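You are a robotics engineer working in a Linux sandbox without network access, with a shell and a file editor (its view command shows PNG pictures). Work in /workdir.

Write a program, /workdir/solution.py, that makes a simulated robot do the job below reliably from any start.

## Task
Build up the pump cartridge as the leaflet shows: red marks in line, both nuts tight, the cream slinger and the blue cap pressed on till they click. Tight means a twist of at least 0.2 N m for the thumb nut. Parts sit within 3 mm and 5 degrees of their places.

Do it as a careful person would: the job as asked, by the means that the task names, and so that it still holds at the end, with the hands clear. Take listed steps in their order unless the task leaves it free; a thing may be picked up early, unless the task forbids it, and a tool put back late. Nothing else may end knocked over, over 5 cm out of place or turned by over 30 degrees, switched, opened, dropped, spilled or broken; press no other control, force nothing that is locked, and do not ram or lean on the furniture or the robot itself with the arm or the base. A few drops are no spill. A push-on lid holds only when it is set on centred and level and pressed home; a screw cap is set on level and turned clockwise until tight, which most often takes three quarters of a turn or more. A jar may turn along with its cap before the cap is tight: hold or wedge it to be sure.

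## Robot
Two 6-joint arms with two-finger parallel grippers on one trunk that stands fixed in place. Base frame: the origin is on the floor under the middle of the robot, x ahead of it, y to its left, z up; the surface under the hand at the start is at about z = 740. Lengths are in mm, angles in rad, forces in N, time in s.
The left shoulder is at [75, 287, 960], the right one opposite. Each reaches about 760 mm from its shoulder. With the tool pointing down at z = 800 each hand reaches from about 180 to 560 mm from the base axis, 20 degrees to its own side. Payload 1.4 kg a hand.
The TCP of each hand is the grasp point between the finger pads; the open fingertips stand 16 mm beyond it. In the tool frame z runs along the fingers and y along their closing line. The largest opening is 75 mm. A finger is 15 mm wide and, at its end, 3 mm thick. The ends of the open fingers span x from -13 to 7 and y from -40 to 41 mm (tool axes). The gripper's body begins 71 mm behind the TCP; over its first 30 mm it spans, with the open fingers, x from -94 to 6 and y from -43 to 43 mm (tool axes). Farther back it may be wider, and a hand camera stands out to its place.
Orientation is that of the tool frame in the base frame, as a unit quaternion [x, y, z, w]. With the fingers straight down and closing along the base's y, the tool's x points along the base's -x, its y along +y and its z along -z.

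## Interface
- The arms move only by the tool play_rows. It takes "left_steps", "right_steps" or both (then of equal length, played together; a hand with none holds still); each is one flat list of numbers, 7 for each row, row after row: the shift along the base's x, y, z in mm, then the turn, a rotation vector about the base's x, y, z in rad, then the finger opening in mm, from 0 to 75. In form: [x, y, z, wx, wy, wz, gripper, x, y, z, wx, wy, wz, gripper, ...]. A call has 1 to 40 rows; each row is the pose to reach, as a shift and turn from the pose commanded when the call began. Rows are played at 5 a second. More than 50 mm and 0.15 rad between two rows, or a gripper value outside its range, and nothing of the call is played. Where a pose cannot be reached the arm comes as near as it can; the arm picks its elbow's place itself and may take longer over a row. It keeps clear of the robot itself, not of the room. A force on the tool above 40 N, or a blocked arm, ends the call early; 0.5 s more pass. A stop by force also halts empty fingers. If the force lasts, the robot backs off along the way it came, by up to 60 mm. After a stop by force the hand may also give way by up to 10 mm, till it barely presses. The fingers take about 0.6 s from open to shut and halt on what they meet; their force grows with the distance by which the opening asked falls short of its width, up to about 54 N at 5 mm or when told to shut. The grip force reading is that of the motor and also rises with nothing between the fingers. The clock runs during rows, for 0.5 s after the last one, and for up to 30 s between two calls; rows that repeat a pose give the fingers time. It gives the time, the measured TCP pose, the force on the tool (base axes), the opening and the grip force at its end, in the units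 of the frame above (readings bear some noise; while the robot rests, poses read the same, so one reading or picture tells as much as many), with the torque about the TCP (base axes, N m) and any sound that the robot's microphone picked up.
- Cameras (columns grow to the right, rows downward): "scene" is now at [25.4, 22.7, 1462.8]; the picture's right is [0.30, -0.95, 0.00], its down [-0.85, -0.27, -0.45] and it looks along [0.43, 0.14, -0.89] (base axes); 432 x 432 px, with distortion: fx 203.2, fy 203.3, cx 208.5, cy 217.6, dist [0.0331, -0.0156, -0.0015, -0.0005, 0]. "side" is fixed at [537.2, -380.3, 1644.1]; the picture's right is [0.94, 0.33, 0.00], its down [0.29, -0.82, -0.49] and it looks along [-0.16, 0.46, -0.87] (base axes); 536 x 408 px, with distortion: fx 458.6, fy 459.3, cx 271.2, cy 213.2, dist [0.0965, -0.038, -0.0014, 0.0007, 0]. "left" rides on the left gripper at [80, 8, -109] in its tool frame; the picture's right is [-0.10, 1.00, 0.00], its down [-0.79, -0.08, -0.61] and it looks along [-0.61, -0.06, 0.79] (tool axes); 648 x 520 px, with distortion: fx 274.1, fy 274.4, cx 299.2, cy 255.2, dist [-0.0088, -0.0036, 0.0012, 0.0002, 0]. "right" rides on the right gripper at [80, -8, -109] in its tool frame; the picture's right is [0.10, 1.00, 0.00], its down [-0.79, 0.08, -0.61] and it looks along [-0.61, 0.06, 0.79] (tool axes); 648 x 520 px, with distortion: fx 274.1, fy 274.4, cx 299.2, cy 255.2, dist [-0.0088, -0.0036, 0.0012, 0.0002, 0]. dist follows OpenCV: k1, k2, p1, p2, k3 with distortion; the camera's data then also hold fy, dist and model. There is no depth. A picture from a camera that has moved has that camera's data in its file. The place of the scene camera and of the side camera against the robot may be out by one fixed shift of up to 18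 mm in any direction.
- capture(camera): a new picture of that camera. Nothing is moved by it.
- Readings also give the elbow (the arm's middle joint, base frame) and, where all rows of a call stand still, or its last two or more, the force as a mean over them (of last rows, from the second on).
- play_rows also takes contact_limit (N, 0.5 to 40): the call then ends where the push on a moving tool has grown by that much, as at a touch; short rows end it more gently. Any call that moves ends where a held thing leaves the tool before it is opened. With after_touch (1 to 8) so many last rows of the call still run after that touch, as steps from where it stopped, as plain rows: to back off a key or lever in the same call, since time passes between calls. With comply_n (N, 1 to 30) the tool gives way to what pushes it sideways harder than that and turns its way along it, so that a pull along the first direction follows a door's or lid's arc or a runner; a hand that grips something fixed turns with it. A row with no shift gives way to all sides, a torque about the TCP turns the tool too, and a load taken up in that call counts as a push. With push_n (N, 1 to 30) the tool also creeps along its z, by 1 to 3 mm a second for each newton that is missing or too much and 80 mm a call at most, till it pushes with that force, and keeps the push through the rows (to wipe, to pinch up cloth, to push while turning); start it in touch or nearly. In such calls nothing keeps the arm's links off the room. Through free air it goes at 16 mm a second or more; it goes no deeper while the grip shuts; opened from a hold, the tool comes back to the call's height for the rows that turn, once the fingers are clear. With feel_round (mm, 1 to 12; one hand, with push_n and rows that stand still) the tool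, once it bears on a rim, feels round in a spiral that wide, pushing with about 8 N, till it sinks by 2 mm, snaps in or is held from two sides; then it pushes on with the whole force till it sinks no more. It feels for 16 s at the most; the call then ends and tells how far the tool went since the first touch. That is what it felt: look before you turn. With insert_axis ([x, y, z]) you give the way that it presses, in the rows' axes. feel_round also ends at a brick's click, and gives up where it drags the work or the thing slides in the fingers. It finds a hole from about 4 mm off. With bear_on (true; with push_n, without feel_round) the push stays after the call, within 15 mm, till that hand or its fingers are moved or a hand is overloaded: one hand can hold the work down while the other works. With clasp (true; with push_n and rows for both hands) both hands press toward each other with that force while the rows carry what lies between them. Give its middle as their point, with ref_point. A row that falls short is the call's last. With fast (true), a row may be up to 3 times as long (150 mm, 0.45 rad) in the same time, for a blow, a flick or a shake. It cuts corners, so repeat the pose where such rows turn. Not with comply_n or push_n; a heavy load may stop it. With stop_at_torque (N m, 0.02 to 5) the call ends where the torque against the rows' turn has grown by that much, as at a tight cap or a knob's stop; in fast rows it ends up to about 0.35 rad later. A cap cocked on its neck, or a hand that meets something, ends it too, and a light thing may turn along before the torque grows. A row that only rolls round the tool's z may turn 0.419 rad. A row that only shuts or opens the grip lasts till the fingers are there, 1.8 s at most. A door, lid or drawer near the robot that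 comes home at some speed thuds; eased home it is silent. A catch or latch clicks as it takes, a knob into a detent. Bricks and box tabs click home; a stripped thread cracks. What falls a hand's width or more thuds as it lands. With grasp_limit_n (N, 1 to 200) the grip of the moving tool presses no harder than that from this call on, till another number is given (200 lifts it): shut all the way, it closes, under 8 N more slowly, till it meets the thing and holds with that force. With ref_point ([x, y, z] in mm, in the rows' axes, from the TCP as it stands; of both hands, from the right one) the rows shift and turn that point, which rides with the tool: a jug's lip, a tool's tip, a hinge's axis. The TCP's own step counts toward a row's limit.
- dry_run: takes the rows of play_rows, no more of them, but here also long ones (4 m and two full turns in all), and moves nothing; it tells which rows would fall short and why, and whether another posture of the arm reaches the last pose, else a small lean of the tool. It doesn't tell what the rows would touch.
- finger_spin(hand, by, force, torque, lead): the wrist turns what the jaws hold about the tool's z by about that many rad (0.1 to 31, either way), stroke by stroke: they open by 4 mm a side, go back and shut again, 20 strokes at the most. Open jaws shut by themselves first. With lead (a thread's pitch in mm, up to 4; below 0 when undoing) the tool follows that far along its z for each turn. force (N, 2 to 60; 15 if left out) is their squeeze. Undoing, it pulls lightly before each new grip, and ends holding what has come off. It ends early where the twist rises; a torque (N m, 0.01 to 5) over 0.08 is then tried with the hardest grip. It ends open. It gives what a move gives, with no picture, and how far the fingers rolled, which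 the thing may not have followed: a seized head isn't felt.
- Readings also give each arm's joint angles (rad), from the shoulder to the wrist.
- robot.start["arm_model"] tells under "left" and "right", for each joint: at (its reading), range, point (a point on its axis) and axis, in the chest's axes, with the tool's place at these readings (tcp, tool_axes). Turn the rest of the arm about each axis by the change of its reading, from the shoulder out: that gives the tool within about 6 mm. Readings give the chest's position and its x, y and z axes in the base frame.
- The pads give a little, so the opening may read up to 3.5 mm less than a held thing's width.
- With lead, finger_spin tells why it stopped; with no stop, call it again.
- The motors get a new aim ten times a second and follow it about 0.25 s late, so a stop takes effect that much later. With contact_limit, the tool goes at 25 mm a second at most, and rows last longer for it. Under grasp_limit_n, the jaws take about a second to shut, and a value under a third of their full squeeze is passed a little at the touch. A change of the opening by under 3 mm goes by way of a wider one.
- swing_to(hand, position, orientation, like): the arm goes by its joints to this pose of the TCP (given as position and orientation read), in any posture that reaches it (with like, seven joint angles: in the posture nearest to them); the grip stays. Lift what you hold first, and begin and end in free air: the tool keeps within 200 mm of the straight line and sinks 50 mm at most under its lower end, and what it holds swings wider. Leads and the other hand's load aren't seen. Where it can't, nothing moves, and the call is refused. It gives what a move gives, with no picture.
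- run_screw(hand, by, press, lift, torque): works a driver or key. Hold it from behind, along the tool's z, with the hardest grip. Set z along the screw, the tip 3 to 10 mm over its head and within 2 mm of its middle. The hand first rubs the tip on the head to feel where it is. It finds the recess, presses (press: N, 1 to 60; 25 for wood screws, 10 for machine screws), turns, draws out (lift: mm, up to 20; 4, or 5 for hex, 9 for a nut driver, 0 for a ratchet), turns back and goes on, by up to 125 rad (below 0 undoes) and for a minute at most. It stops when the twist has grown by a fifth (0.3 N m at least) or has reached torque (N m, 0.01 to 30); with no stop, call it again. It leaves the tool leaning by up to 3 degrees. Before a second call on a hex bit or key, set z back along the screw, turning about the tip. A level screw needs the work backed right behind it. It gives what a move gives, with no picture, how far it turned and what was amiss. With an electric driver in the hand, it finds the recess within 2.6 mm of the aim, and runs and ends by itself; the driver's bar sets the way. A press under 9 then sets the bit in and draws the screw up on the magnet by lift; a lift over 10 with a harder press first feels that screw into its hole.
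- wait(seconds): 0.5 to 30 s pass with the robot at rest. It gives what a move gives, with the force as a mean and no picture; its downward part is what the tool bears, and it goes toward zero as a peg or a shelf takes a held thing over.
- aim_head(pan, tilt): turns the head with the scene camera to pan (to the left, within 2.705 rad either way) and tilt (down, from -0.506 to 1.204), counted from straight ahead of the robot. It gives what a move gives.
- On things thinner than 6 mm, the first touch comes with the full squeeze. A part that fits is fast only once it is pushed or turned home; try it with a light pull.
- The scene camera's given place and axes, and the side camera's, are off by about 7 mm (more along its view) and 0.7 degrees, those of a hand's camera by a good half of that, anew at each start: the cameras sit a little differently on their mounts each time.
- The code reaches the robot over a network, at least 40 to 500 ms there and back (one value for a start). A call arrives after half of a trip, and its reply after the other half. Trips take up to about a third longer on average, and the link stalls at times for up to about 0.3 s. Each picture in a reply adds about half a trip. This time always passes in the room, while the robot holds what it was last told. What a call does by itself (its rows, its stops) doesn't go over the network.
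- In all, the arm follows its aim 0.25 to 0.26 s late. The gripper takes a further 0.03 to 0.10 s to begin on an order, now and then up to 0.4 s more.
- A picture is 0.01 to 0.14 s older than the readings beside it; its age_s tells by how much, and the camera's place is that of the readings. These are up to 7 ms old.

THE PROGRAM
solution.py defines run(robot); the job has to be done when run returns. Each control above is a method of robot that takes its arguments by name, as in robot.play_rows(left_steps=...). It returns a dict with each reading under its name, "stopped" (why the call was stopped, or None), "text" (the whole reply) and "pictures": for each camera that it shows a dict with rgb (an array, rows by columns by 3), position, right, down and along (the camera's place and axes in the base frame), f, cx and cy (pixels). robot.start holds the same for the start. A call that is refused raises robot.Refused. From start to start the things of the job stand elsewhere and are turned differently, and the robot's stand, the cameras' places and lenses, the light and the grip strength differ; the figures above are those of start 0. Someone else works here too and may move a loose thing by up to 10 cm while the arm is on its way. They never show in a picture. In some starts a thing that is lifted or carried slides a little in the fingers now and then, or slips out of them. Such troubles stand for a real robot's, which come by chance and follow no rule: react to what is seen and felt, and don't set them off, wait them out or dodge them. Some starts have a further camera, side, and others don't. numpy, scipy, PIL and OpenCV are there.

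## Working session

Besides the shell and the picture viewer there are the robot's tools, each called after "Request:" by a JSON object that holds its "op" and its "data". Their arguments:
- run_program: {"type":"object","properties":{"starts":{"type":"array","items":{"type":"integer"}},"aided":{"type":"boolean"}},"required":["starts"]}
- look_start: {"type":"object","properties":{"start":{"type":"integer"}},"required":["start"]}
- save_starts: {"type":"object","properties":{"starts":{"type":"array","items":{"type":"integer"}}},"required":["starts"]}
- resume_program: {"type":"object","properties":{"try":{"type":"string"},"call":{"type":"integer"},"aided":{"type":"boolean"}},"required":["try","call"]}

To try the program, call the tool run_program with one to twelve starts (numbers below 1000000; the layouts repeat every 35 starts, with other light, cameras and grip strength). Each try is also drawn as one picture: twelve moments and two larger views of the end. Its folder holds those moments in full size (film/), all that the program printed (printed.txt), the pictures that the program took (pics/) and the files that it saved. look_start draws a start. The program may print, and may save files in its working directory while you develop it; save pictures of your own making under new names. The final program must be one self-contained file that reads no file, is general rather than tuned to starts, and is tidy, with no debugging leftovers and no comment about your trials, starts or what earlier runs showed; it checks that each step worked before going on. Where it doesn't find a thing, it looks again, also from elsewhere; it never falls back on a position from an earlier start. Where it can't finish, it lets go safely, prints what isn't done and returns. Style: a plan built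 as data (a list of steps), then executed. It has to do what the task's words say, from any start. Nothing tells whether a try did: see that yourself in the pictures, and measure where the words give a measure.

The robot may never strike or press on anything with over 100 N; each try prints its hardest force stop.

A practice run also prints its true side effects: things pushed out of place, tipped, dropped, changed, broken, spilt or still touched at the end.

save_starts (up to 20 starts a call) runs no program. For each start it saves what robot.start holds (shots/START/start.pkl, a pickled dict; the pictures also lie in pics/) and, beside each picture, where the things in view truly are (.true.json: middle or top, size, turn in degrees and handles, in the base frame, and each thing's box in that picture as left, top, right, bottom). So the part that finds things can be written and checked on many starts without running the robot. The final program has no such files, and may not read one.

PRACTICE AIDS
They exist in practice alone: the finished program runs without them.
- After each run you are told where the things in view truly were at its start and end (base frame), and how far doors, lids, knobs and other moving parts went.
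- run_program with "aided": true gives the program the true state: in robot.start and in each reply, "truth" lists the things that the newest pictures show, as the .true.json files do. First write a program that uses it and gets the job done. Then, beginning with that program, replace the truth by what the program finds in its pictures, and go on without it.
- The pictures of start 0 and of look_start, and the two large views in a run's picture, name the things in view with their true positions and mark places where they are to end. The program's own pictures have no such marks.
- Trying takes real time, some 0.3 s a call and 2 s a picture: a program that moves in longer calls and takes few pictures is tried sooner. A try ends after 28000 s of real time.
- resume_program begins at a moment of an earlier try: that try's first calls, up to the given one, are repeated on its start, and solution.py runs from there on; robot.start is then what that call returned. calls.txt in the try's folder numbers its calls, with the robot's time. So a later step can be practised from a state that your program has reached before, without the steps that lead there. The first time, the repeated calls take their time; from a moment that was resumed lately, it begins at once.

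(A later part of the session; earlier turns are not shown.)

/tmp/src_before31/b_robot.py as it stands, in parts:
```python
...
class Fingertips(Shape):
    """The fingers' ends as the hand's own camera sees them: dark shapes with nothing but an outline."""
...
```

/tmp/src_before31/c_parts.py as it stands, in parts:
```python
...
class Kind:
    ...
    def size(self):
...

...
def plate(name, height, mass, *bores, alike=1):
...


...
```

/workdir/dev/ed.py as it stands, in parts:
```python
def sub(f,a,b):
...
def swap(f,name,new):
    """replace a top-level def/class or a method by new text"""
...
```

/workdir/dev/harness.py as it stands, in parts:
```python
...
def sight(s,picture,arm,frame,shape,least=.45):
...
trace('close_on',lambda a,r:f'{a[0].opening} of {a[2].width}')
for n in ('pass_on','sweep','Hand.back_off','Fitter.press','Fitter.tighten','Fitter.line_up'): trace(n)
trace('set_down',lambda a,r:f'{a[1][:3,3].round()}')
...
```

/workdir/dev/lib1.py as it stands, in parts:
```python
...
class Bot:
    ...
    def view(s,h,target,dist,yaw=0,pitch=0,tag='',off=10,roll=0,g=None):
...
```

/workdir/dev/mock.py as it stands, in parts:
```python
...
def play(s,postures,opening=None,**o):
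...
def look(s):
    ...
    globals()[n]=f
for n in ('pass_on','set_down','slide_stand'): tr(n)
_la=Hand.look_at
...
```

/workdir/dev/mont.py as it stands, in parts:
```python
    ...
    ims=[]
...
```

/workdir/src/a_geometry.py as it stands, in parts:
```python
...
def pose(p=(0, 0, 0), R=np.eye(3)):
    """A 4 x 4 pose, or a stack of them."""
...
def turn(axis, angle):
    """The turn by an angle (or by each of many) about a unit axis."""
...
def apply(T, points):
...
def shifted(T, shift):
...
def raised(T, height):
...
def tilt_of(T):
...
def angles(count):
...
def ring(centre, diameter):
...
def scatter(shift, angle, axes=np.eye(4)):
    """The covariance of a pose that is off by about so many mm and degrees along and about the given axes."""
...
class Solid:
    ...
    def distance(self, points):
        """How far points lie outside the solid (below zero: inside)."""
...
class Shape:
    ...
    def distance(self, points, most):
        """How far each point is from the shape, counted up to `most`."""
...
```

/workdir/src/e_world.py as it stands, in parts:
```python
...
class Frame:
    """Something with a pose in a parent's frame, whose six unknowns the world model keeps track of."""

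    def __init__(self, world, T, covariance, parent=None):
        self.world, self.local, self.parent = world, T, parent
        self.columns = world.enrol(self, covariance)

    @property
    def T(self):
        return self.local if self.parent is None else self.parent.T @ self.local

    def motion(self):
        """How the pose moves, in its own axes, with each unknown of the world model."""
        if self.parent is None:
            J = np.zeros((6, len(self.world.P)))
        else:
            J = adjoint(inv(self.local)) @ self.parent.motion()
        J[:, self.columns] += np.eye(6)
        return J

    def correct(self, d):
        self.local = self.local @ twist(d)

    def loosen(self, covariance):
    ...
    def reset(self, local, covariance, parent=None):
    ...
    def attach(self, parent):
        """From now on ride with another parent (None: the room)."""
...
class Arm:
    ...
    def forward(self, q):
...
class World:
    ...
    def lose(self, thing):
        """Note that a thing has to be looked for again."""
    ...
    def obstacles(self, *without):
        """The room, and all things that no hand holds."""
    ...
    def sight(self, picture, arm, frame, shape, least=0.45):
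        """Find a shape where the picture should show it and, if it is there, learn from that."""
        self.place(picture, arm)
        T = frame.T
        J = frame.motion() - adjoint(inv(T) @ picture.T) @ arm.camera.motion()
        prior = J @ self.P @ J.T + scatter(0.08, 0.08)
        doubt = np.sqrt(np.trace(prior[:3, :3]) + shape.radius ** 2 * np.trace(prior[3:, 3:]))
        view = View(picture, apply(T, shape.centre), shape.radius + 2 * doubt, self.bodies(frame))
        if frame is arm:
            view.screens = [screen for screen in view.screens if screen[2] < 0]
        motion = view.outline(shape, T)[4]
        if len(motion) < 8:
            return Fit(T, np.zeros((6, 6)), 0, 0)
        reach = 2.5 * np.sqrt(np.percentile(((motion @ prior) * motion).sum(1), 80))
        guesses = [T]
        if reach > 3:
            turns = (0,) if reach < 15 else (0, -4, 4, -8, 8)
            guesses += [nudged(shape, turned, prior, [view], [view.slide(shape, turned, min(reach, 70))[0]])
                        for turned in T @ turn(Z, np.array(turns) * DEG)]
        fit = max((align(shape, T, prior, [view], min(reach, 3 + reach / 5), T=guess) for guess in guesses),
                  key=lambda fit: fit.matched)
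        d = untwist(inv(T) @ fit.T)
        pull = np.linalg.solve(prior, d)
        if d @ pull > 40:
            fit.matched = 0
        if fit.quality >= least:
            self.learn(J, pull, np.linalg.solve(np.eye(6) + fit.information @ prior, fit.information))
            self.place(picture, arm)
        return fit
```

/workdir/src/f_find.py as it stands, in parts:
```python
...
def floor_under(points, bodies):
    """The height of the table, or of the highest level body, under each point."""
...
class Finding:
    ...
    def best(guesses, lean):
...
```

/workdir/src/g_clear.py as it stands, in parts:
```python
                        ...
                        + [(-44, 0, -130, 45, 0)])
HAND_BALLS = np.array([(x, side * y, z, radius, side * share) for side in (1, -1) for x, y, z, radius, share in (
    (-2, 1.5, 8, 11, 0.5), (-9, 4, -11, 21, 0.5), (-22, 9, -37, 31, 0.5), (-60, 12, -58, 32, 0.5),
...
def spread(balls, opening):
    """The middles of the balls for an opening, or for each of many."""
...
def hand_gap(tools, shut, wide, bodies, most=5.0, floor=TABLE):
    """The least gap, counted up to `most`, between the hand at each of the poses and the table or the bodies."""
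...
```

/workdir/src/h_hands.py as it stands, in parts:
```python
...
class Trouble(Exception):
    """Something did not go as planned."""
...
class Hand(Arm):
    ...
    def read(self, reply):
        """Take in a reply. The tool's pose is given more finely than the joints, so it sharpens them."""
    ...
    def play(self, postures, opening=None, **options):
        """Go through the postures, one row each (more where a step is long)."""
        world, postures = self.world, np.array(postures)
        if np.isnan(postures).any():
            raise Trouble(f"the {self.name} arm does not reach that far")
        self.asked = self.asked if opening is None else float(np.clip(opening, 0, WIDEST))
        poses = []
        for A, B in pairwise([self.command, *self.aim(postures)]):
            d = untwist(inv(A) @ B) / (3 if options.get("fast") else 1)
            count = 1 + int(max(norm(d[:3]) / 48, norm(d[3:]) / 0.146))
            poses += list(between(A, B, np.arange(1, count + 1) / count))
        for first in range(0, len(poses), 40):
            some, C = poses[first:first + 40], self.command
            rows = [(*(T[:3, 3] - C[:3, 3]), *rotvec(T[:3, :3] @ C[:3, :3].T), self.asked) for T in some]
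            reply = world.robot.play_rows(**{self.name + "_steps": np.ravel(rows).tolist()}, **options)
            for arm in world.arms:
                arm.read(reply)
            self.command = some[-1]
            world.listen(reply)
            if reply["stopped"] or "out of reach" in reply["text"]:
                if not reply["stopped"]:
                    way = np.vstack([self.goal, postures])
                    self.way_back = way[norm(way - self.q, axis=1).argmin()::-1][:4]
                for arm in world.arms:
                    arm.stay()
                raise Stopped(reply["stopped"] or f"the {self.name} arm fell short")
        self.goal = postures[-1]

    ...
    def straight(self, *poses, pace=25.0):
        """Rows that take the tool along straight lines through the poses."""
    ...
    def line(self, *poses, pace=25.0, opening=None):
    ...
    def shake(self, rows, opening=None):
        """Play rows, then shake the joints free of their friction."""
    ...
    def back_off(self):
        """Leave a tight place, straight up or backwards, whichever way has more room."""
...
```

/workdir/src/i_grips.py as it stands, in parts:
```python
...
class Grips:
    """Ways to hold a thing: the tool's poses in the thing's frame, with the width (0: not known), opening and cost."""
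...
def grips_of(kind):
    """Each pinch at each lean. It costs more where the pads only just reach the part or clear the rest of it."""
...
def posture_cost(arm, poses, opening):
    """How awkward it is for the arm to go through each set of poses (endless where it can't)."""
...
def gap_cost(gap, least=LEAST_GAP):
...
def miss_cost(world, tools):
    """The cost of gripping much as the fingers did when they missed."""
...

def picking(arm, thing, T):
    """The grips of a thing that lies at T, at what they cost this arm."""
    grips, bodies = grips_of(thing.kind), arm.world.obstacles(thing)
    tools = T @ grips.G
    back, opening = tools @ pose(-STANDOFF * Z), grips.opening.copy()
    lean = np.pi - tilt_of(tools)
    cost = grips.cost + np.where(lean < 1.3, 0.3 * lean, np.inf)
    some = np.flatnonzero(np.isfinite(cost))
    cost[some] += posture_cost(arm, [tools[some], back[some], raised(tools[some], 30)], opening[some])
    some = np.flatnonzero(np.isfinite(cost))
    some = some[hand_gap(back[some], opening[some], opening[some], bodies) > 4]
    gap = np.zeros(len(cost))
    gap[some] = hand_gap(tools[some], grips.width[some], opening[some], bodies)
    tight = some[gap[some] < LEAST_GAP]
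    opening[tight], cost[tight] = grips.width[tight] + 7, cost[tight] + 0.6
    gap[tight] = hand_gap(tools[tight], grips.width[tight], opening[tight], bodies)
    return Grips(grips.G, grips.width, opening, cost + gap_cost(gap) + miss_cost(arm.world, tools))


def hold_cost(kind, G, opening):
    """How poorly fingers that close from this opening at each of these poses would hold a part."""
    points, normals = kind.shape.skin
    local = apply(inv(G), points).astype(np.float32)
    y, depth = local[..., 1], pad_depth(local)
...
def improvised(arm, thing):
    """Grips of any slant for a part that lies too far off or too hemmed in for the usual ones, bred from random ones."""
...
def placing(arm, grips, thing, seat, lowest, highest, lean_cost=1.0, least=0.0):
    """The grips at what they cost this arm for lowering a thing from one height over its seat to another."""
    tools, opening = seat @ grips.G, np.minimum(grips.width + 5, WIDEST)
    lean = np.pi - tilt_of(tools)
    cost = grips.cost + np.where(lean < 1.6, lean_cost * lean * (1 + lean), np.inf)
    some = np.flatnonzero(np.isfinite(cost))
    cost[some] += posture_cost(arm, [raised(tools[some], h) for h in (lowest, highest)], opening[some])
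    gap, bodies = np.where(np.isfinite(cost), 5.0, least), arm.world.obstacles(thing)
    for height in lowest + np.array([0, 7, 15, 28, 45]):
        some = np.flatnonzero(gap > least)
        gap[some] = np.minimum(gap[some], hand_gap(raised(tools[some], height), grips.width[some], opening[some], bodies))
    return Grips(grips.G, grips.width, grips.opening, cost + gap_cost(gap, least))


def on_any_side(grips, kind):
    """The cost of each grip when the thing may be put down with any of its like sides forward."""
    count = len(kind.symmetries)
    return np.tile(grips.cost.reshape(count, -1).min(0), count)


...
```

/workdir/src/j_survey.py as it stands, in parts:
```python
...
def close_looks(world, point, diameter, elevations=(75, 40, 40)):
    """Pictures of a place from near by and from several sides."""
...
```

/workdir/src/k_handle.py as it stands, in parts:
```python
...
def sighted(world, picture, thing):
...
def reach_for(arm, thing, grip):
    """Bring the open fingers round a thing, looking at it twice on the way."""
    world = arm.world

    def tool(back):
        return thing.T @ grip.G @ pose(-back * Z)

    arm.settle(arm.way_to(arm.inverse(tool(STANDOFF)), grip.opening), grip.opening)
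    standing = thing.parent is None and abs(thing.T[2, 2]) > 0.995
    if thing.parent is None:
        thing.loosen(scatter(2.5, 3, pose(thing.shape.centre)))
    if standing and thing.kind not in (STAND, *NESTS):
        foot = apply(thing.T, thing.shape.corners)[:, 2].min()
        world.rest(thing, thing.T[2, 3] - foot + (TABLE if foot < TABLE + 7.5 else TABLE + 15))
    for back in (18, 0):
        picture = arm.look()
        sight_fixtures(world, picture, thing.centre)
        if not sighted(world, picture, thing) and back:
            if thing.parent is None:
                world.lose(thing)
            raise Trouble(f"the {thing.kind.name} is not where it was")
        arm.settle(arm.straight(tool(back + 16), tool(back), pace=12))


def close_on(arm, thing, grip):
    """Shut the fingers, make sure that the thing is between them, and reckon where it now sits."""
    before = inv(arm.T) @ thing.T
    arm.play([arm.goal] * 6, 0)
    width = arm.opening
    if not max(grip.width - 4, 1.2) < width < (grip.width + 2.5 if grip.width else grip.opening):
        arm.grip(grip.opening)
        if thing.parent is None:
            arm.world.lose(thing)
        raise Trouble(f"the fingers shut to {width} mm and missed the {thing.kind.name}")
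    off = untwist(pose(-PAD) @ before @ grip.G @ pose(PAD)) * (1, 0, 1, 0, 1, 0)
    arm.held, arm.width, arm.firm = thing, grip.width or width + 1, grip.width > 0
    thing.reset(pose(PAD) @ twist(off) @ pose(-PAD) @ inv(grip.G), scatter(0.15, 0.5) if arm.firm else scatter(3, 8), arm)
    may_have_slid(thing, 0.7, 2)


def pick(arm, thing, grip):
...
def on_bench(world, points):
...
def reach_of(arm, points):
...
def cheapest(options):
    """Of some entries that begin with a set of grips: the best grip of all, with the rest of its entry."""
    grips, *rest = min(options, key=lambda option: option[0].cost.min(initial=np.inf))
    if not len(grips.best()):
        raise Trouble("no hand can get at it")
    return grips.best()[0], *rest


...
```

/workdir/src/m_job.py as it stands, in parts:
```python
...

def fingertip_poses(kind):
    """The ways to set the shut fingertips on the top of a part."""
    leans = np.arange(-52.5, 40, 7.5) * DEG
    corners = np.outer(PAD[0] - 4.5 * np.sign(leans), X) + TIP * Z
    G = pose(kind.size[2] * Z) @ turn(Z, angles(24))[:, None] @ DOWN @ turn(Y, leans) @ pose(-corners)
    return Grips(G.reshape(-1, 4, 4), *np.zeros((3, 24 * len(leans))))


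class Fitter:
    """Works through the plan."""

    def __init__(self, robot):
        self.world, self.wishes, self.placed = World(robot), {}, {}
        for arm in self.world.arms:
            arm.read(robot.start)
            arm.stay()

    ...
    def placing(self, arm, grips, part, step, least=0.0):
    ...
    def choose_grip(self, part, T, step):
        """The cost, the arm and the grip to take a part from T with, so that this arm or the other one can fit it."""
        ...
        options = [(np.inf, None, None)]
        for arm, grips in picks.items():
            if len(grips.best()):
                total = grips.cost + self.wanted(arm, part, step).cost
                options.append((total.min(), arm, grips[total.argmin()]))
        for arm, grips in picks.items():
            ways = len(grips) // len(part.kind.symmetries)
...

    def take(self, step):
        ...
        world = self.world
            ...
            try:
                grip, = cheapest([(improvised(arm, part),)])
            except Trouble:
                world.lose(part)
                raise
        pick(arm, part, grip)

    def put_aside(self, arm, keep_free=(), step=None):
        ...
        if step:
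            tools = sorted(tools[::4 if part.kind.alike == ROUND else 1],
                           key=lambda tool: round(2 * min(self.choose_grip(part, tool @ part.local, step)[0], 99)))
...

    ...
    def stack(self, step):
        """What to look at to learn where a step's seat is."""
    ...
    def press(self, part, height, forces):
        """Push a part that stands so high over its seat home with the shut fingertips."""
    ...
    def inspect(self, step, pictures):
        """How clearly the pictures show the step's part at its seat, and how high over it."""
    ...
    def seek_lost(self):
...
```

View /workdir/v/a.png

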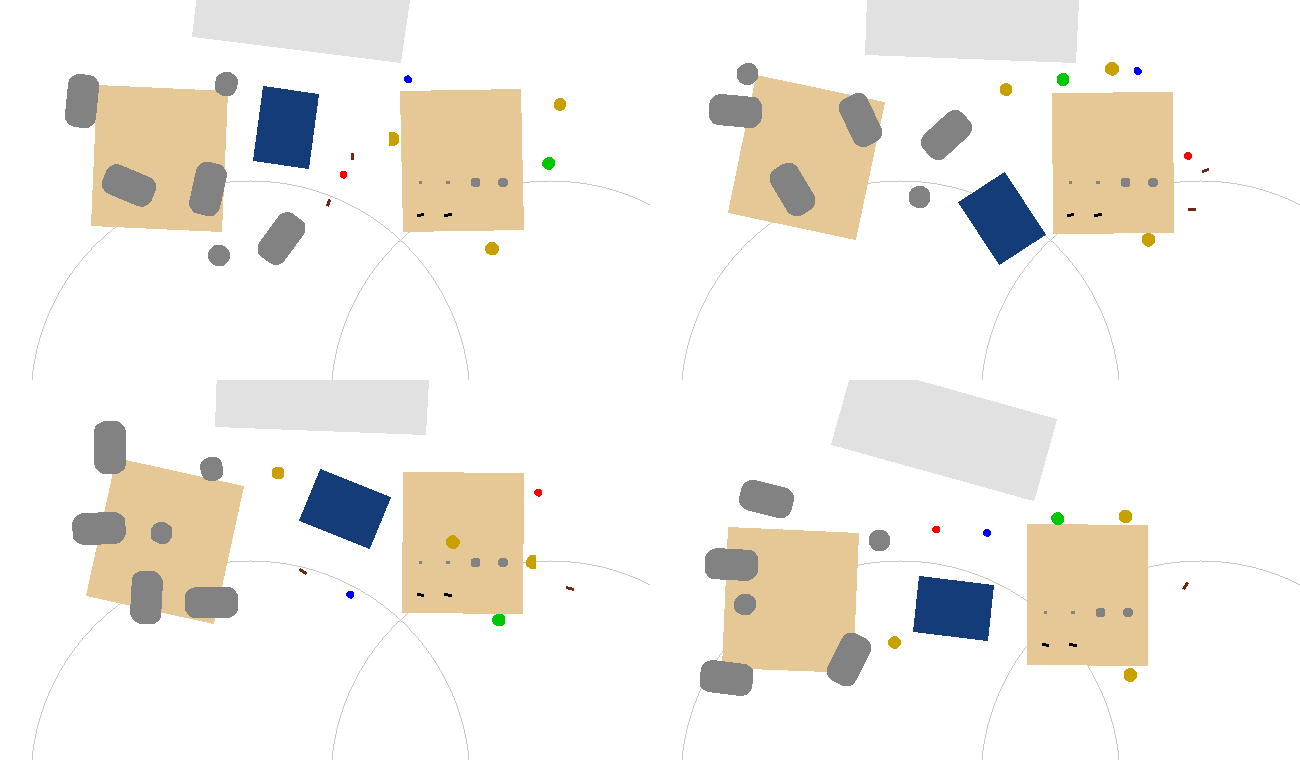

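```bash
cd /workdir/dev; cat > e4.py <<'E'
from ed import *
# things on trays
sub('e','''    @property
    def body(self):
        return self.shape, self.T
''','''    @property
    def body(self):
        return self.shape, self.T

    @property
    def in_hand(self):
        return isinstance(self.parent, Arm)
''')
swap('j','sight_fixtures','''
def follow_tray(world, picture, tray):
    """See whether a tray has been pushed a little, and with it all that lies on it."""
    for thing in world.things:
        if thing.parent is None and thing.kind not in FIXTURES and floor_under([thing.centre], [tray.body]) > TABLE:
            thing.attach(tray)
    doubt = world.P.copy()
    tray.loosen(scatter((12, 12, 0), (0, 0, 5)))
    if world.sight(picture, picture.arm, tray, tray.shape).quality < 0.45:
        world.P = doubt


def sight_fixtures(world, picture, point):
    for thing in world.things:
        if thing.kind in (STAND, PARTS_TRAY, PLATE_TRAY) and norm(thing.centre - point) < thing.shape.radius + 70:
            fit = world.sight(picture, picture.arm, thing, thing.shape)
            if thing.kind is not STAND and fit.seen > 400 and fit.quality < 0.2:
                follow_tray(world, picture, thing)
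''')
sub('k','standing = thing.parent is None and abs','standing = not thing.in_hand and abs')
sub('k','''    if thing.parent is None:
        thing.loosen(''','''    if not thing.in_hand:
        thing.loosen(''')
sub('k','''        sight_fixtures(world, picture, thing.centre)
        if not sighted(world, picture, thing) and back:
            if thing.parent is None:
                world.lose(thing)
''','''        sight_fixtures(world, picture, thing.centre)
        if thing.in_hand:
            world.sight(picture, arm, thing.parent, Fingertips(thing.parent.opening))
        if not sighted(world, picture, thing) and back:
            if not thing.in_hand:
                world.lose(thing)
''')
sub('e','''        if frame is arm:
            view.screens = [screen for screen in view.screens if screen[2] < 0]
''','''        view.screens = [screen for screen in view.screens if not np.allclose(screen[1], inv(T))]
''')
sub('k','''    before = inv(arm.T) @ thing.T
    arm.play([arm.goal] * 6, 0)
    width = arm.opening
    if not max(grip.width - 4, 1.2) < width < (grip.width + 2.5 if grip.width else grip.opening):
        arm.grip(grip.opening)
        if thing.parent is None:
            arm.world.lose(thing)
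        raise Trouble(f"the fingers shut to {width} mm and missed the {thing.kind.name}")
''','''    def shortfall():
        return norm((thing.T @ grip.G - arm.T)[:3, 3])

    if shortfall() > 2.5:
        arm.shake([arm.goal])
    before = inv(arm.T) @ thing.T
    if shortfall() < 8:
        arm.play([arm.goal] * 6, 0)
    width = arm.opening
    if not max(grip.width - 4, 1.2) < width < (grip.width + 2.5 if grip.width else grip.opening - 1.5):
        arm.grip(grip.opening)
        if not thing.in_hand:
            arm.world.lose(thing)
        raise Trouble(f"the fingers, {width} mm apart, missed the {thing.kind.name}")
''')
# low parts
swap('i','picking','''
def picking(arm, thing, T):
    """The grips of a thing that lies at T, at what they cost this arm. For a low one the fingertips go on the floor."""
    grips, bodies = grips_of(thing.kind), arm.world.obstacles(thing)
    tools, opening = T @ grips.G, grips.opening.copy()
    floor = floor_under(apply(T, [thing.shape.centre]), bodies)
    pads, tips = (apply(tools, points)[..., 2].min(1) - floor for points in ([PAD], spread(TIP_CORNERS, opening)))
    lift = np.clip(0.5 - tips, 0, 6.5) * (pads > 1)
    tools = raised(tools, lift)
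    back, lean = tools @ pose(-STANDOFF * Z), np.pi - tilt_of(tools)
    cost = grips.cost + 0.3 * lift + np.where(lean < 1.3, 0.3 * lean, np.inf)
    some = np.flatnonzero(np.isfinite(cost))
    cost[some] += posture_cost(arm, [tools[some], back[some], raised(tools[some], 30)], opening[some])
    some = np.flatnonzero(np.isfinite(cost))
    some = some[hand_gap(back[some], opening[some], opening[some], bodies) > 4]
    gap = np.zeros(len(cost))
    gap[some] = hand_gap(tools[some], grips.width[some], opening[some], bodies)
    tight = some[gap[some] < LEAST_GAP]
    opening[tight], cost[tight] = grips.width[tight] + 7, cost[tight] + 0.6
    gap[tight] = hand_gap(tools[tight], grips.width[tight], opening[tight], bodies)
    cost += gap_cost(gap) + miss_cost(arm.world, tools)
    return Grips(inv(T) @ raised(tools, -np.minimum(lift, 1.5)), grips.width, opening, cost)
''')
sub('g','''HAND_BALLS = np''','''TIP_CORNERS = HAND_CORNERS[HAND_CORNERS[:, 2] == TIP]
HAND_BALLS = np''')
sub('i','lean_cost * lean * (1 + lean), np.inf)','lean_cost * lean * (1 + lean) + 7 * np.maximum(lean - 0.95, 0), np.inf)')
sub('m','''        for arm, grips in picks.items():
            ways = len(grips) // len(part.kind.symmetries)
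            for grip in grips[grips.cost.reshape(-1, ways).argmin(0) * ways + np.arange(ways)].best(24)[::3]:
                if min(option[0] for option in options) > grip.cost + 2.5:
''','''        for (some, gain), (arm, grips) in product([(np.s_[:24:3], 2.5), (np.s_[1::3], 10)], picks.items()):
            ways = len(grips) // len(part.kind.symmetries)
            for grip in grips[grips.cost.reshape(-1, ways).argmin(0) * ways + np.arange(ways)].best(90)[some]:
                if min(option[0] for option in options) > grip.cost + gain:
''')
sub('m','tools[::4 if part.kind.alike == ROUND else 1]','tools[::4 if part.kind.alike == ROUND and tilt_of(tools[0] @ part.local) < 0.1 else 1]')
# way back
sub('h','''        self.asked = self.asked if opening''','''        if norm(postures - self.goal, axis=1).max() > 0.02:
            self.way_back = []
        self.asked = self.asked if opening''')
# hook
s=open('/workdir/src/m_job.py').read();a=s.index('def fingertip_poses');b=s.index('class Fitter');fp=s[a:b];open('/workdir/src/m_job.py','w').write(s[:a]+s[b:])
sub('i','def on_any_side(',fp+'def on_any_side(')
open('/workdir/src/k_handle.py','a').write('''

def draw_nearer(arm, plate):
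    """Draw a plate that no grip would hold to a free place nearer by, with the shut fingertips in its bore."""
    world, grips, ways = arm.world, fingertip_poses(plate.kind), []
    grips = placing(arm, grips, plate, plate.T, -5, 30)
    for shift in 130 * turn(Z, angles(48))[:, :3, 0]:
        points = apply(shifted(plate.T, np.outer(np.linspace(0, 1, 6), shift) + Z), plate.shape.cloud)
        gaps = np.min([shape.distance(apply(inv(T), points), 25).min(1) for shape, T in world.obstacles(plate)], 0)
        if gaps.min() > min(gaps[0], 4) - 0.5 and on_bench(world, ring(plate.centre + shift, 140)):
            ways.append((placing(arm, grips, plate, shifted(plate.T, shift), -5, 30), shift))
            ways[-1][0].cost += reach_of(arm, plate.centre + shift) / 10 - gaps[-1] / 10
    grip, shift = cheapest(ways)
    reach_for(arm, plate, grip)
    T = raised(arm.forward(arm.goal), -7)
    plate.reset(shifted(plate.T, shift), scatter(3, 3))
    world.lose(plate)
    arm.shake(arm.straight(T, pace=5))
    arm.line(shifted(T, shift), pace=8)
    arm.back_off()
''')
sub('k','''    grips, *rest = min(options, key=lambda option: option[0].cost.min(initial=np.inf))
    if not len(grips.best()):
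        raise Trouble("no hand can get at it")
    return grips.best()[0], *rest''','''    options = [(grips.best()[0], *rest) for grips, *rest in options if len(grips.best())]
    if not options:
        raise Trouble("no hand can get at it")
    return min(options, key=lambda option: option[0].cost)''')
sub('m','''            try:
                grip, = cheapest([(improvised(arm, part),)])
            except Trouble:
                world.lose(part)
                raise
        pick(arm, part, grip)''','''            grips = improvised(arm, part).best()
            if part.kind in PLATES and grips.cost.min(initial=np.inf) > 5:
                with suppress(Trouble):
                    draw_nearer(arm, part)
            if part in world.things and not len(grips):
                world.lose(part)
            if part not in world.things:
                raise Trouble(f"the {part.kind.name} cannot be gripped where it lay")
            grip = grips[0]
        pick(arm, part, grip)''')
swap('m','Fitter.check','''
    def has_strayed(self, part):
        """Whether a part that isn't to be seen at its seat is found somewhere else."""
        world = self.world
        world.lose(part)
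        known = list(world.things)
        self.seek_lost()
        if any(norm(thing.centre - part.centre) > 7 for thing in world.all(part.kind) if thing not in known):
            return True
        world.things = [*known, part]
        return False

    def check(self, step):
        """Look whether the part sits home, and push it there if it has stuck on the way."""
        world, part, pictures = self.world, self.placed[step], []
        for arm in world.arms:
            if norm(arm.T[:3, 3] - part.centre) < 350:
                pictures.append(arm.look())
                for thing in self.stack(step):
                    sighted(world, pictures[-1], thing)
        merit, height = self.inspect(step, pictures)
        if merit < 0.35:
            merit, height = self.inspect(step, close_looks(world, part.centre, part.kind.size[0], (50, 50)))
        if merit < 0.33 and not step.finish and self.has_strayed(part):
            del self.placed[step]
            raise Trouble(f"the {part.kind.name} has not stayed in its place")
        if merit > 0.35 and height > (6 if part.kind is WASHER else 4) and step.drop and not step.finish:
            self.press(part, height, (2, 4))
''')
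E
python e4.py; sed -i "s/for n in ('pass_on','sweep',/for n in ('draw_nearer','follow_tray','pass_on','sweep',/" harness.py; sed -i "s/for n in ('pass_on','set_down','slide_stand')/for n in ('pass_on','set_down','slide_stand','improvised','draw_nearer')/" mock.py
(timeout 560 python mock2.py pin vane > /tmp/o2 2>&1 &); timeout 560 python mock2.py cap valve washer; cat /tmp/o2
```

```text
## washer 0 0: r18 ok 0.9 lean 22 | l18 ok 0.0 lean 0 | l18 ok 0.0 lean 0 | 
## blue cap 90 0: r14 set_ LOSE r6 pass l14 ok 0.1 lean 0 | l6 pass r14 ok 0.8 lean 15 | l14 ok 2.1 lean 45 | 
## blue cap 180 0: r14 pass l14 ok 1.2 lean 22 | r6 pass l14 ok 1.2 lean 37 | l6 pass r14 ok 1.2 lean 37 | 
## red valve 90 0: r14 ok 3.3 lean 60 | r6 pass l14 ok 0.1 lean 0 | l6 pass r14 ok 1.9 lean 23 | 
## red valve 180 0: r6 pass l14 ok 1.5 lean 45 | r6 pass l14 ok 0.1 lean 0 | l6 pass r14 ok 2.2 lean 22 | 
## dowel pin 90 0: r6 pass l6 ok 0.4 lean 0 | r6 ok 1.4 lean 45 | l6 ok 1.9 lean 45 | 
## long vane 90 90: r13 pass l4 ok 0.4 lean 7 | l13 pass r4 ok 0.5 lean 15 | l13 pass r4 ok 1.4 lean 22 | 
## long vane 90 0: r4 pass l4 ok 0.5 lean 15 | r4 pass l4 ok 0.4 lean 7 | l4 pass r4 ok 1.2 lean 22 | 
## short vane 90 90: r13 pass l4 ok 1.1 lean 15 | r13 pass l4 ok 1.1 lean 15 | l13 pass r4 ok 2.7 lean 38 | 
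## short vane 90 0: r4 pass l4 ok 1.8 lean 22 | r4 ok 3.5 lean 52 | l4 pass r4 ok 1.8 lean 22 | 
```

```bash
cd /workdir; ls; ls dev src runs | head -150; wc -l src/*.py; cat solution.py
```

```text
dev
pics
runs
shots
solution.py
src
start0
v
dev:
007_start0.fit
007_start0.obs
007_start26.fit
007_start26.obs
__pycache__
a.log
cal.pkl
cl.py
core.py
e1.py
e2.py
e3.py
e4.py
e5.py
ed.py
harness.py
layouts.pkl
lg
lib0.py
lib1.py
mk_layouts.py
mock.py
mock2.py
mock_base.txt
mont.py
show.py
sm.py
survey_sol.py
sv105.pkl
sv106.pkl
sv107.pkl
sv108.pkl
sv109.pkl
sv110.pkl
sv111.pkl
sv112.pkl
sv113.pkl
sv114.pkl
sv115.pkl
sv116.pkl
sv117.pkl
sv118.pkl
sv119.pkl
sv120.pkl
sv121.pkl
sv122.pkl
sv123.pkl
sv124.pkl
sv125.pkl
sv126.pkl
sv127.pkl
sv128.pkl
t1.py
t10.py
t11.py
t12.py
t13.py
t14.py
t15.py
t16.py
t17.py
t18.py
t19.py
t2.py
t20.py
t21.py
t22.py
t23.py
t24.py
t25.py
t26.py
t27.py
t28.py
t29.py
t3.py
t30.py
t31.py
t32.py
t33.py
t34.py
t35.py
t36.py
t37.py
t38.py
t39.py
t4.py
t40.py
t41.py
t42.py
t43.py
t44.py
t45.py
t46.py
t47.py
t48.py
t49.py
t5.py
t50.py
t51.py
t52.py
t53.py
t54.py
t55.py
t56.py
t57.py
t58.py
t59.py
t6.py
t60.py
t7.py
t8.py
t9.py
vis0.py
x1.py
x_dry.py
x_full.py

runs:
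003_start0
004_start0
005_start0
005_start1
006_start1
007_start0
007_start26
008_start2
008_start70
009_start0
009_start26
010_start26
011_start105
011_start106
011_start107
011_start108
011_start109
011_start110
011_start111
011_start112
011_start113
011_start114
011_start115
011_start116
012_start26
013_start117
013_start118
013_start119
013_start120
013_start121
013_start122
   271 src/a_geometry.py
   116 src/b_robot.py
   140 src/c_parts.py
   182 src/d_vision.py
   266 src/e_world.py
   252 src/f_find.py
   193 src/g_clear.py
   180 src/h_hands.py
   250 src/i_grips.py
   242 src/j_survey.py
   237 src/k_handle.py
   485 src/m_job.py
    16 src/z_run.py
  2830 total
import sys;sys.path.insert(0,'/workdir/dev')
import core
for f in ('harness','x1'): exec(compile(open(f'/workdir/dev/{f}.py').read(),f'/workdir/dev/{f}.py','exec'),core.__dict__)
run=core.run
```

```bash
cd /workdir; cat dev/harness.py; echo ------; cat dev/x1.py; echo ------; cat dev/core.py | head -80
```

```text
"""dev: logging wrapper round the real program"""

import traceback
LOG=open('log.txt','a');T0=time.time();N=[0];TRUTH={};CALLS=[]
def say(*a): print(f'{N[0]:4d}',*[np.round(x,2) if isinstance(x,(np.ndarray,float)) else x for x in a],file=LOG,flush=True)
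class Spy:
    def __init__(s,r): s.r=r;s.start=r.start;s.Refused=r.Refused
    def __reduce__(s): return (int,())
    def __getattr__(s,name):
        def f(**kw):
            if time.time()-T0>LIMIT[0] or os.path.exists('/workdir/STOP'): raise TimeUp()
            r=getattr(s.r,name)(**kw);N[0]+=1
            ex=[l for l in r['text'].split('\n') if not l.startswith(('left_','right_','time','chest','head','stops so'))and 'allow' not in l]
            if name!='capture' and (ex or r['stopped']): say('!!',name,r['stopped'],ex)
            if r.get('truth') and name=='capture': TRUTH['now']=r['truth']
            return r
        return f
def truth(kind):
    tr=TRUTH.get('now',[]);st=[t for t in tr if 'stand' in t['name']]
    if not st: return None
    S=inv(flat(*st[0]['centre'][:2],740,st[0]['yaw']*DEG))
    return [(apply(S,t['centre'])[:2].round(1).tolist(),t['foot_top_z'][0]-740,round(wrap(t['yaw']-st[0]['yaw'],360)),t['tilt']) for t in tr if (kind is None or t['name']==kind.name or kind.name.split()[-1]==t['name'].split()[-1] and kind in (WASHER,VALVE,CAP,SLINGER)) and norm(apply(S,t['centre'])[:2])<70]
os.makedirs('d',exist_ok=True)
_look=Hand.look
def look(s):
    p=_look(s);p.n=N[0];cv2.imwrite(f'd/{p.n:04d}.jpg',p.rgb[...,::-1],[1,97,cv2.IMWRITE_JPEG_SAMPLING_FACTOR,cv2.IMWRITE_JPEG_SAMPLING_FACTOR_444]);keep(s.world,p,'look',s.T[:3,3]);return p
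def keep(s,p,name,c): pickle.dump((p.T,p.focal,p.middle,p.distortion,TRUTH.get('now'),[(t.kind.name,t.T) for t in s.things],[(a.opening,a.T) for a in s.arms],name,c),open(f'd/{p.n:04d}.pkl','wb'))
Hand.look=look
_sight=World.sight
def sight(s,picture,arm,frame,shape,least=.45):
    before=inv(arm.camera.T)@frame.T;f=_sight(s,picture,arm,frame,shape,least)
    if s.bench is not None and least<9:
        name=frame.kind.name if isinstance(frame,Thing) else 'fingers';c=apply(f.T,shape.centre)
        say('   see',arm.name[0],name,f'q={f.quality:.2f} n={f.seen:.0f} d={picture.distance(c):.0f}',(untwist(inv(before)@inv(arm.camera.T)@frame.T)/np.repeat([1,DEG],3)).round(1))
        keep(s,picture,name,apply(frame.T,shape.centre))
    return f
World.sight=sight
_play=Hand.play
def play(s,postures,*a,**k):
    g=s.goal
    try: return _play(s,postures,*a,**k)
    except Stopped as e:
        if 'torque grew' not in str(e) and 'held thing' not in str(e): pickle.dump((s,g,postures),open(f'stop_{N[0]:04d}.pkl','wb'))
        raise
    finally: CALLS.append((N[0],s.name,s.chain.inverse(s.command),s.q,s.force,s.torque,s.goal,s.held and s.held.kind.name))
Hand.play=play
_settle=Hand.settle
def settle(s,*a,**k):
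    r=_settle(s,*a,**k);say('   settle',s.name[0],s.T[:3,3]-s.forward(s.goal)[:3,3],'bias',(s.bias*np.repeat([1,1000],3)).round(1));return r
Hand.settle=settle
def trace(name,fmt=lambda a,r:''):
    owner,_,attr=name.rpartition('.');g=getattr(globals()[owner],attr) if owner else globals()[attr]
    def f(*a,**k):
        t=time.process_time()
        try: r=g(*a,**k)
        except Trouble as e: say(name,'TROUBLE',e);raise
        say(name,fmt(a,r),f'[{time.process_time()-t:.1f}s]');return r
    setattr(globals()[owner],attr,f) if owner else globals().__setitem__(attr,f)
def lean(T): return round(180-tilt_of(T)/DEG)
trace('identify',lambda a,r:f'{a[1][:3,3]} {r.kind and r.kind.name} {r.merit:.2f} tilt {r.kind and round(tilt_of(r.T)/DEG)} proof {r.proof:.0f}')
trace('tell_way_round',lambda a,r:f'{a[1].proof:.0f} {yaw_of(a[1].T)/DEG:.0f} tilt {tilt_of(a[1].T)/DEG:.0f} true {ab(a[1].kind)}')
trace('find_nested',lambda a,r:f'{a[1].name} {len(a[0].all(a[1]))}')
trace('Fitter.choose_grip',lambda a,r:f'{a[1].kind.name} at {a[2][:3,3].round()} cost {r[0]:.2f} '+(f'{r[1].name} w={r[2].width} lean={lean(a[2]@r[2].G)}' if r[1] else ''))
trace('close_on',lambda a,r:f'{a[0].opening} of {a[2].width}')
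for n in ('draw_nearer','follow_tray','pass_on','sweep','Hand.back_off','Fitter.press','Fitter.tighten','Fitter.line_up'): trace(n)
trace('set_down',lambda a,r:f'{a[1][:3,3].round()}')
trace('close_looks',lambda a,r:f'{a[1].round()} {a[2]} {[p.n for p in r]}')
trace('seek',lambda a,r:f'{a[1].name} {[(t.centre.round(),round(tilt_of(t.T)/DEG)) for t in a[0].all(a[1])]} true {ab(a[1])}')
trace('seek_stand',lambda a,r:f'{a[0].stand.centre.round()} {yaw_of(a[0].stand.T)/DEG:.0f} true {ab(STAND)}')
trace('plan_slide',lambda a,r:f'{r[0]} {[t.kind.name for t in r[1]]}')
trace('slide_stand',lambda a,r:f'{a[0].stand.centre.round()}')
trace('Fitter.tap',lambda a,r:f'{a[4]} aim {a[5][:2].round(1)} {r[0].round(1)} {r[1].round(1)} F {a[1].force}')
trace('Fitter.lower',lambda a,r:f'{a[0].offset(a[1].held,a[2]).round(1)} lean {lean(a[1].T)} {a[1].name}')
trace('Fitter.start_thread',lambda a,r:f'{a[1].held.T[2,3]-838:.1f}')
trace('improvised',lambda a,r:f'{a[1].kind.name} '+(f'{r.cost[0]:.1f} open {r.opening[0]:.0f} lean {lean(a[1].T@r.G[0])} at {apply(r.G[0],PAD).round()} across {r.G[0][:3,1].round(1)}' if len(r) else ''))
trace('Fitter.is_tight',lambda a,r:f'{r} {a[1].torque} {a[1].opening}')
trace('stroke',lambda a,r:f'{a[0].name} {r[0]:.1f} {r[2]:.1f}')
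trace('Fitter.bear_down',lambda a,r:f'{a[0].world.clicks} {a[1].force}')
trace('Fitter.inspect',lambda a,r:f'{np.round(r,2)} {[p.n for p in a[2]]} {truth(a[1].kind)}')
def ab(k): return [(t['centre'],t['yaw'],t['tilt']) for t in TRUTH.get('now',[]) if t['name']==k.name or k.name.split()[-1]==t['name'].split()[-1] and k in (WASHER,VALVE,CAP,SLINGER,STAND)]
class TimeUp(Exception): pass
LIMIT=[1e9]
_print=print
def print(*a,**k): _print(*a,**k) if k else say('PRINT',*a)
def checkpoint(f,tag):
    pickle.dump((f,N[0]),open(f'ck_{N[0]:04d}.pkl','wb'));say('==== checkpoint',tag,f'real {time.time()-T0:.0f}s cpu {time.process_time():.0f}s')
def restore(robot,path):
    f,N[0]=pickle.load(open(path,'rb'));f.world.robot=robot;return f
def guarded(main):
    def run(robot):
        try: main(Spy(robot))
        except Exception: traceback.print_exc(file=LOG);_print(traceback.format_exc()[-200:])
        finally: pickle.dump(CALLS,open('calls.pkl','wb'));say(f'end real {time.time()-T0:.0f}s cpu {time.process_time():.0f}s')
    return run
------
ATTEMPTS=4;LIMIT[0]=4200
def main(robot):
    f=Fitter(robot);w=f.world
    f.persist(f.survey);say('found',len(w.things));checkpoint(f,'survey')
    try: f.persist(f.bring_stand_near)
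    except Trouble as e: say('GAVE UP stand',e)
    checkpoint(f,'stand')
    for k,st in enumerate(PLAN):
        try:
            if st.on is STAND or any(t.fitted for t in w.all(st.on)): f.persist(f.carry_out,st)
        except TimeUp: raise
        except Exception as e:
            say('GAVE UP',st.kind.name,repr(e))
            if not isinstance(e,Trouble): traceback.print_exc(file=LOG)
            if st.kind in PLATES: break
            with suppress(Trouble): f.recover()
        checkpoint(f,f'{k+1} {st.kind.name}')
    f.persist(f.leave)
    for p in range(2):
        by_nearness(w,w.stand.centre)[0].look_at(ring(w.stand.centre+40*Z,100),(25,65)[p]);say('END',[(t['name'].split()[-1],) for t in TRUTH.get('now',[])].__len__(),truth(None))
run=guarded(main)
------
"""dev: loads the src modules into one namespace"""
import os;os.environ['OPENBLAS_NUM_THREADS']='1'
import glob,pickle,sys,time
for _f in sorted(glob.glob('/workdir/src/[a-y]_*.py')): exec(compile(open(_f).read(),_f,'exec'))
np.set_printoptions(suppress=True,linewidth=200,precision=2)
from mont import mont
def load(run,sel=None):
    import lib1
    L=pickle.load(open(f'/workdir/runs/{run}/log.pkl','rb'));out=[]
    for n,_,m in L:
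        if n=='snap' and m['cam'] in lib1.K and (sel is None or sel(m)):
            p=Picture(dict(m,rgb=cv2.imread(f'/workdir/runs/{run}/'+m['file'])[...,::-1]));p.h=m['cam'];p.name=m['file'];p.truth=m['truth']
            p.state={h:(lib1.K[h].qmeas(m['state'],h),m['state'][h+'_opening']) for h in lib1.K};out.append(p)
    np.set_printoptions(suppress=True,linewidth=200,precision=2)
    return out
def goto(w,p):
    for a in w.arms: a.moved(*p.state[a.name])
    a=getattr(w,p.h);w.place(p,a);return a
def draw(p,bodies,scale=2,centre=None,box=None,flip=True,gamma=.8,dots=True):
    c0=np.zeros(2,int);sz=p.size
    if centre is not None:
        sz=np.array([box,box]);c0=np.clip(p.pixels(np.array(centre,float))-box/2,0,p.size-box).astype(int)
    im=(255*(p.rgb[c0[1]:c0[1]+sz[1],c0[0]:c0[0]+sz[0],::-1]/255)**gamma).astype('uint8')
    im=cv2.resize(im,None,fx=scale,fy=scale,interpolation=cv2.INTER_CUBIC)
    for k,(s,T) in enumerate(bodies):
        v=View(p,apply(T,s.centre),s.radius,[b for j,b in enumerate(bodies) if j!=k]);o=v.outline(s,T)
        for u in (o[0]+v.corner-c0+.5)*scale-.5: cv2.circle(im,tuple(int(a) for a in np.round(u)),0 if scale<5 else 1,[(0,255,0),(255,255,0),(255,0,255)][k%3],-1)
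    return im[::-1,::-1].copy() if flip else im
def ortho(P,z,xr,yr,s=1.,best=False):
    G=np.stack(np.meshgrid(np.arange(xr[1],xr[0],-s),np.arange(yr[1],yr[0],-s),[z],indexing='ij'),-1)[:,:,0];S=0;W=1e-20
    for p in P:
        u=p.pixels(G);m=cv2.dilate(p.cover(p.grippers),np.ones((15,15)))
        w=p.shows(u)*(sample(m,u)==0)*(300/norm(G-p.T[:3,3],axis=-1))**(6 if not best else 30);S=S+sample(p.rgb,u,cv2.INTER_CUBIC)*w[...,None];W=W+w
    return (S/W[...,None]).astype('uint8')[...,::-1].copy()
from scipy.spatial import cKDTree
def shapefit(items,make,th,prior,iters=4,play=1.,sd=3.,reach=4,name=''):
    """items: list of [pictures,T,bodies]"""
    th=np.array(th,float);n=len(th);th0=th.copy()
    for it in range(iters):
        H=np.eye(n)/np.array(sd)**2;g=H@(th0-th);Q=[];R=[]
        for item in items:
            P,T=item[:2];mk=(lambda t:make(t,*item[3:]));m0=mk(th);ms=[mk(th+.05*e) for e in np.eye(n)]
            V=[View(p,apply(T,m0.centre),m0.radius+10,item[2]) for p in P]
            f=align(m0,T,prior,V,reach if it<2 else 2,play);item[1]=T=f.T;Q.append(f.quality);rows=[]
            if f.quality<.3: continue
            for k,v in enumerate(V):
                px,nn,ln,gr,mo=v.outline(m0,T)
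                if len(px)<5: continue
                wd=(reach/2.5 if it<2 else .8);pl,st=v.steps(px,nn,reach);tr=st/(1+(pl/wd)**2)**2;b=np.arange(len(px)),tr.argmax(1);o=px+nn*pl[b][:,None]
                def res(m):
                    a=v.outline(m,T);d,i=cKDTree(np.c_[a[0],a[3]*100,a[1]*8]).query(np.c_[px,gr*100,nn*8]);return ((px-a[0][i])*unit(a[1][i]+nn)).sum(1)
                A=np.array([-res(m)/.05 for m in ms]).T;w=tr[b]*np.minimum(ln/3,1)*(np.abs(A).max(1)<5)/.16
                S=np.zeros((len(px),2*len(V)));S[:,2*k:2*k+2]=nn;rows.append((A,np.c_[mo,S],w,pl[b]))
            A,Jm,w,r=map(np.concatenate,zip(*rows));K=np.diag(np.r_[np.zeros(6),np.full(2*len(V),play**-2)]);K[:6,:6]=np.linalg.inv(prior)
            Hp=np.linalg.inv(Jm.T@(Jm*w[:,None])+K);C=A.T@(Jm*w[:,None])
            H+=A.T@(A*w[:,None])-C@Hp@C.T;g+=A.T@(w*r)-C@Hp@(Jm.T@(w*r))
        th=th+np.linalg.solve(H,g)*1.2
    print(name,th.round(2),'sd',np.sqrt(np.diag(np.linalg.inv(H))).round(2),'q',np.mean(Q).round(2),np.min(Q).round(2),len(Q))
    return th
import copyreg
KINDS={k.name:k for k in list(globals().values()) if isinstance(k,Kind)}
def _kind(n): return KINDS[n]
def _shape(n): return KINDS[n].shape
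def _solids(s): return Shape(*s)
copyreg.pickle(Kind,lambda k:(_kind,(k.name,)))
copyreg.pickle(Shape,lambda s:next(((_shape,(k.name,)) for k in KINDS.values() if k.shape is s),None) or (gripper,(round(2*(s.solids[0].high[:,1].min()+.1),1),)))
def dump(run,n):
    d=glob.glob(f'/workdir/runs/{run}')[0]+f'/d/{n:04d}';T,fo,mi,di,tr,th,gr,name,c=pickle.load(open(d+'.pkl','rb'));rgb=cv2.imread(d+'.jpg')[...,::-1]
    p=Picture(dict(rgb=rgb,f=fo[0],fy=fo[1],cx=mi[0],cy=mi[1],dist=di));p.T=T;p.grippers=[(gripper(round(o,1)),G) for o,G in gr];p.things=th;p.name=name;p.c=c;p.truth=tr;p.n=n
    return p
def plan_view(w,s=.42,extra=()):
    im=np.full((int(760*s),int(1300*s),3),255,'uint8');px=lambda p:np.round(np.c_[(800-p[:,1])*s,(860-p[:,0])*s]).astype(np.int32)
    for y in (300,-300):
        for r in (440,): cv2.circle(im,tuple(px(np.array([[60,y]]))[0].tolist()),int(r*s),(200,200,200))
    col={WOOD:(150,200,230),STEEL:(130,130,130),WHITE:(225,225,225),NAVY:(120,60,20),BLACK:(0,0,0),BROWN:(20,40,110),BRASS:(0,160,200),CREAM:(0,200,0),BLUE:(255,0,0),RED:(0,0,255)}
    for t in w.things: cv2.fillConvexPoly(im,cv2.convexHull(px(apply(t.T,t.shape.corners))),col[t.kind.colour])
    for sh,T in extra: cv2.polylines(im,[cv2.convexHull(px(apply(T,sh.corners)))],True,(255,0,255))
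    return im
def layout(L):
    things,wall,bench=pickle.load(open('/workdir/dev/layouts.pkl','rb'))[L];w=World(None);w.wall,w.bench=wall,bench
```

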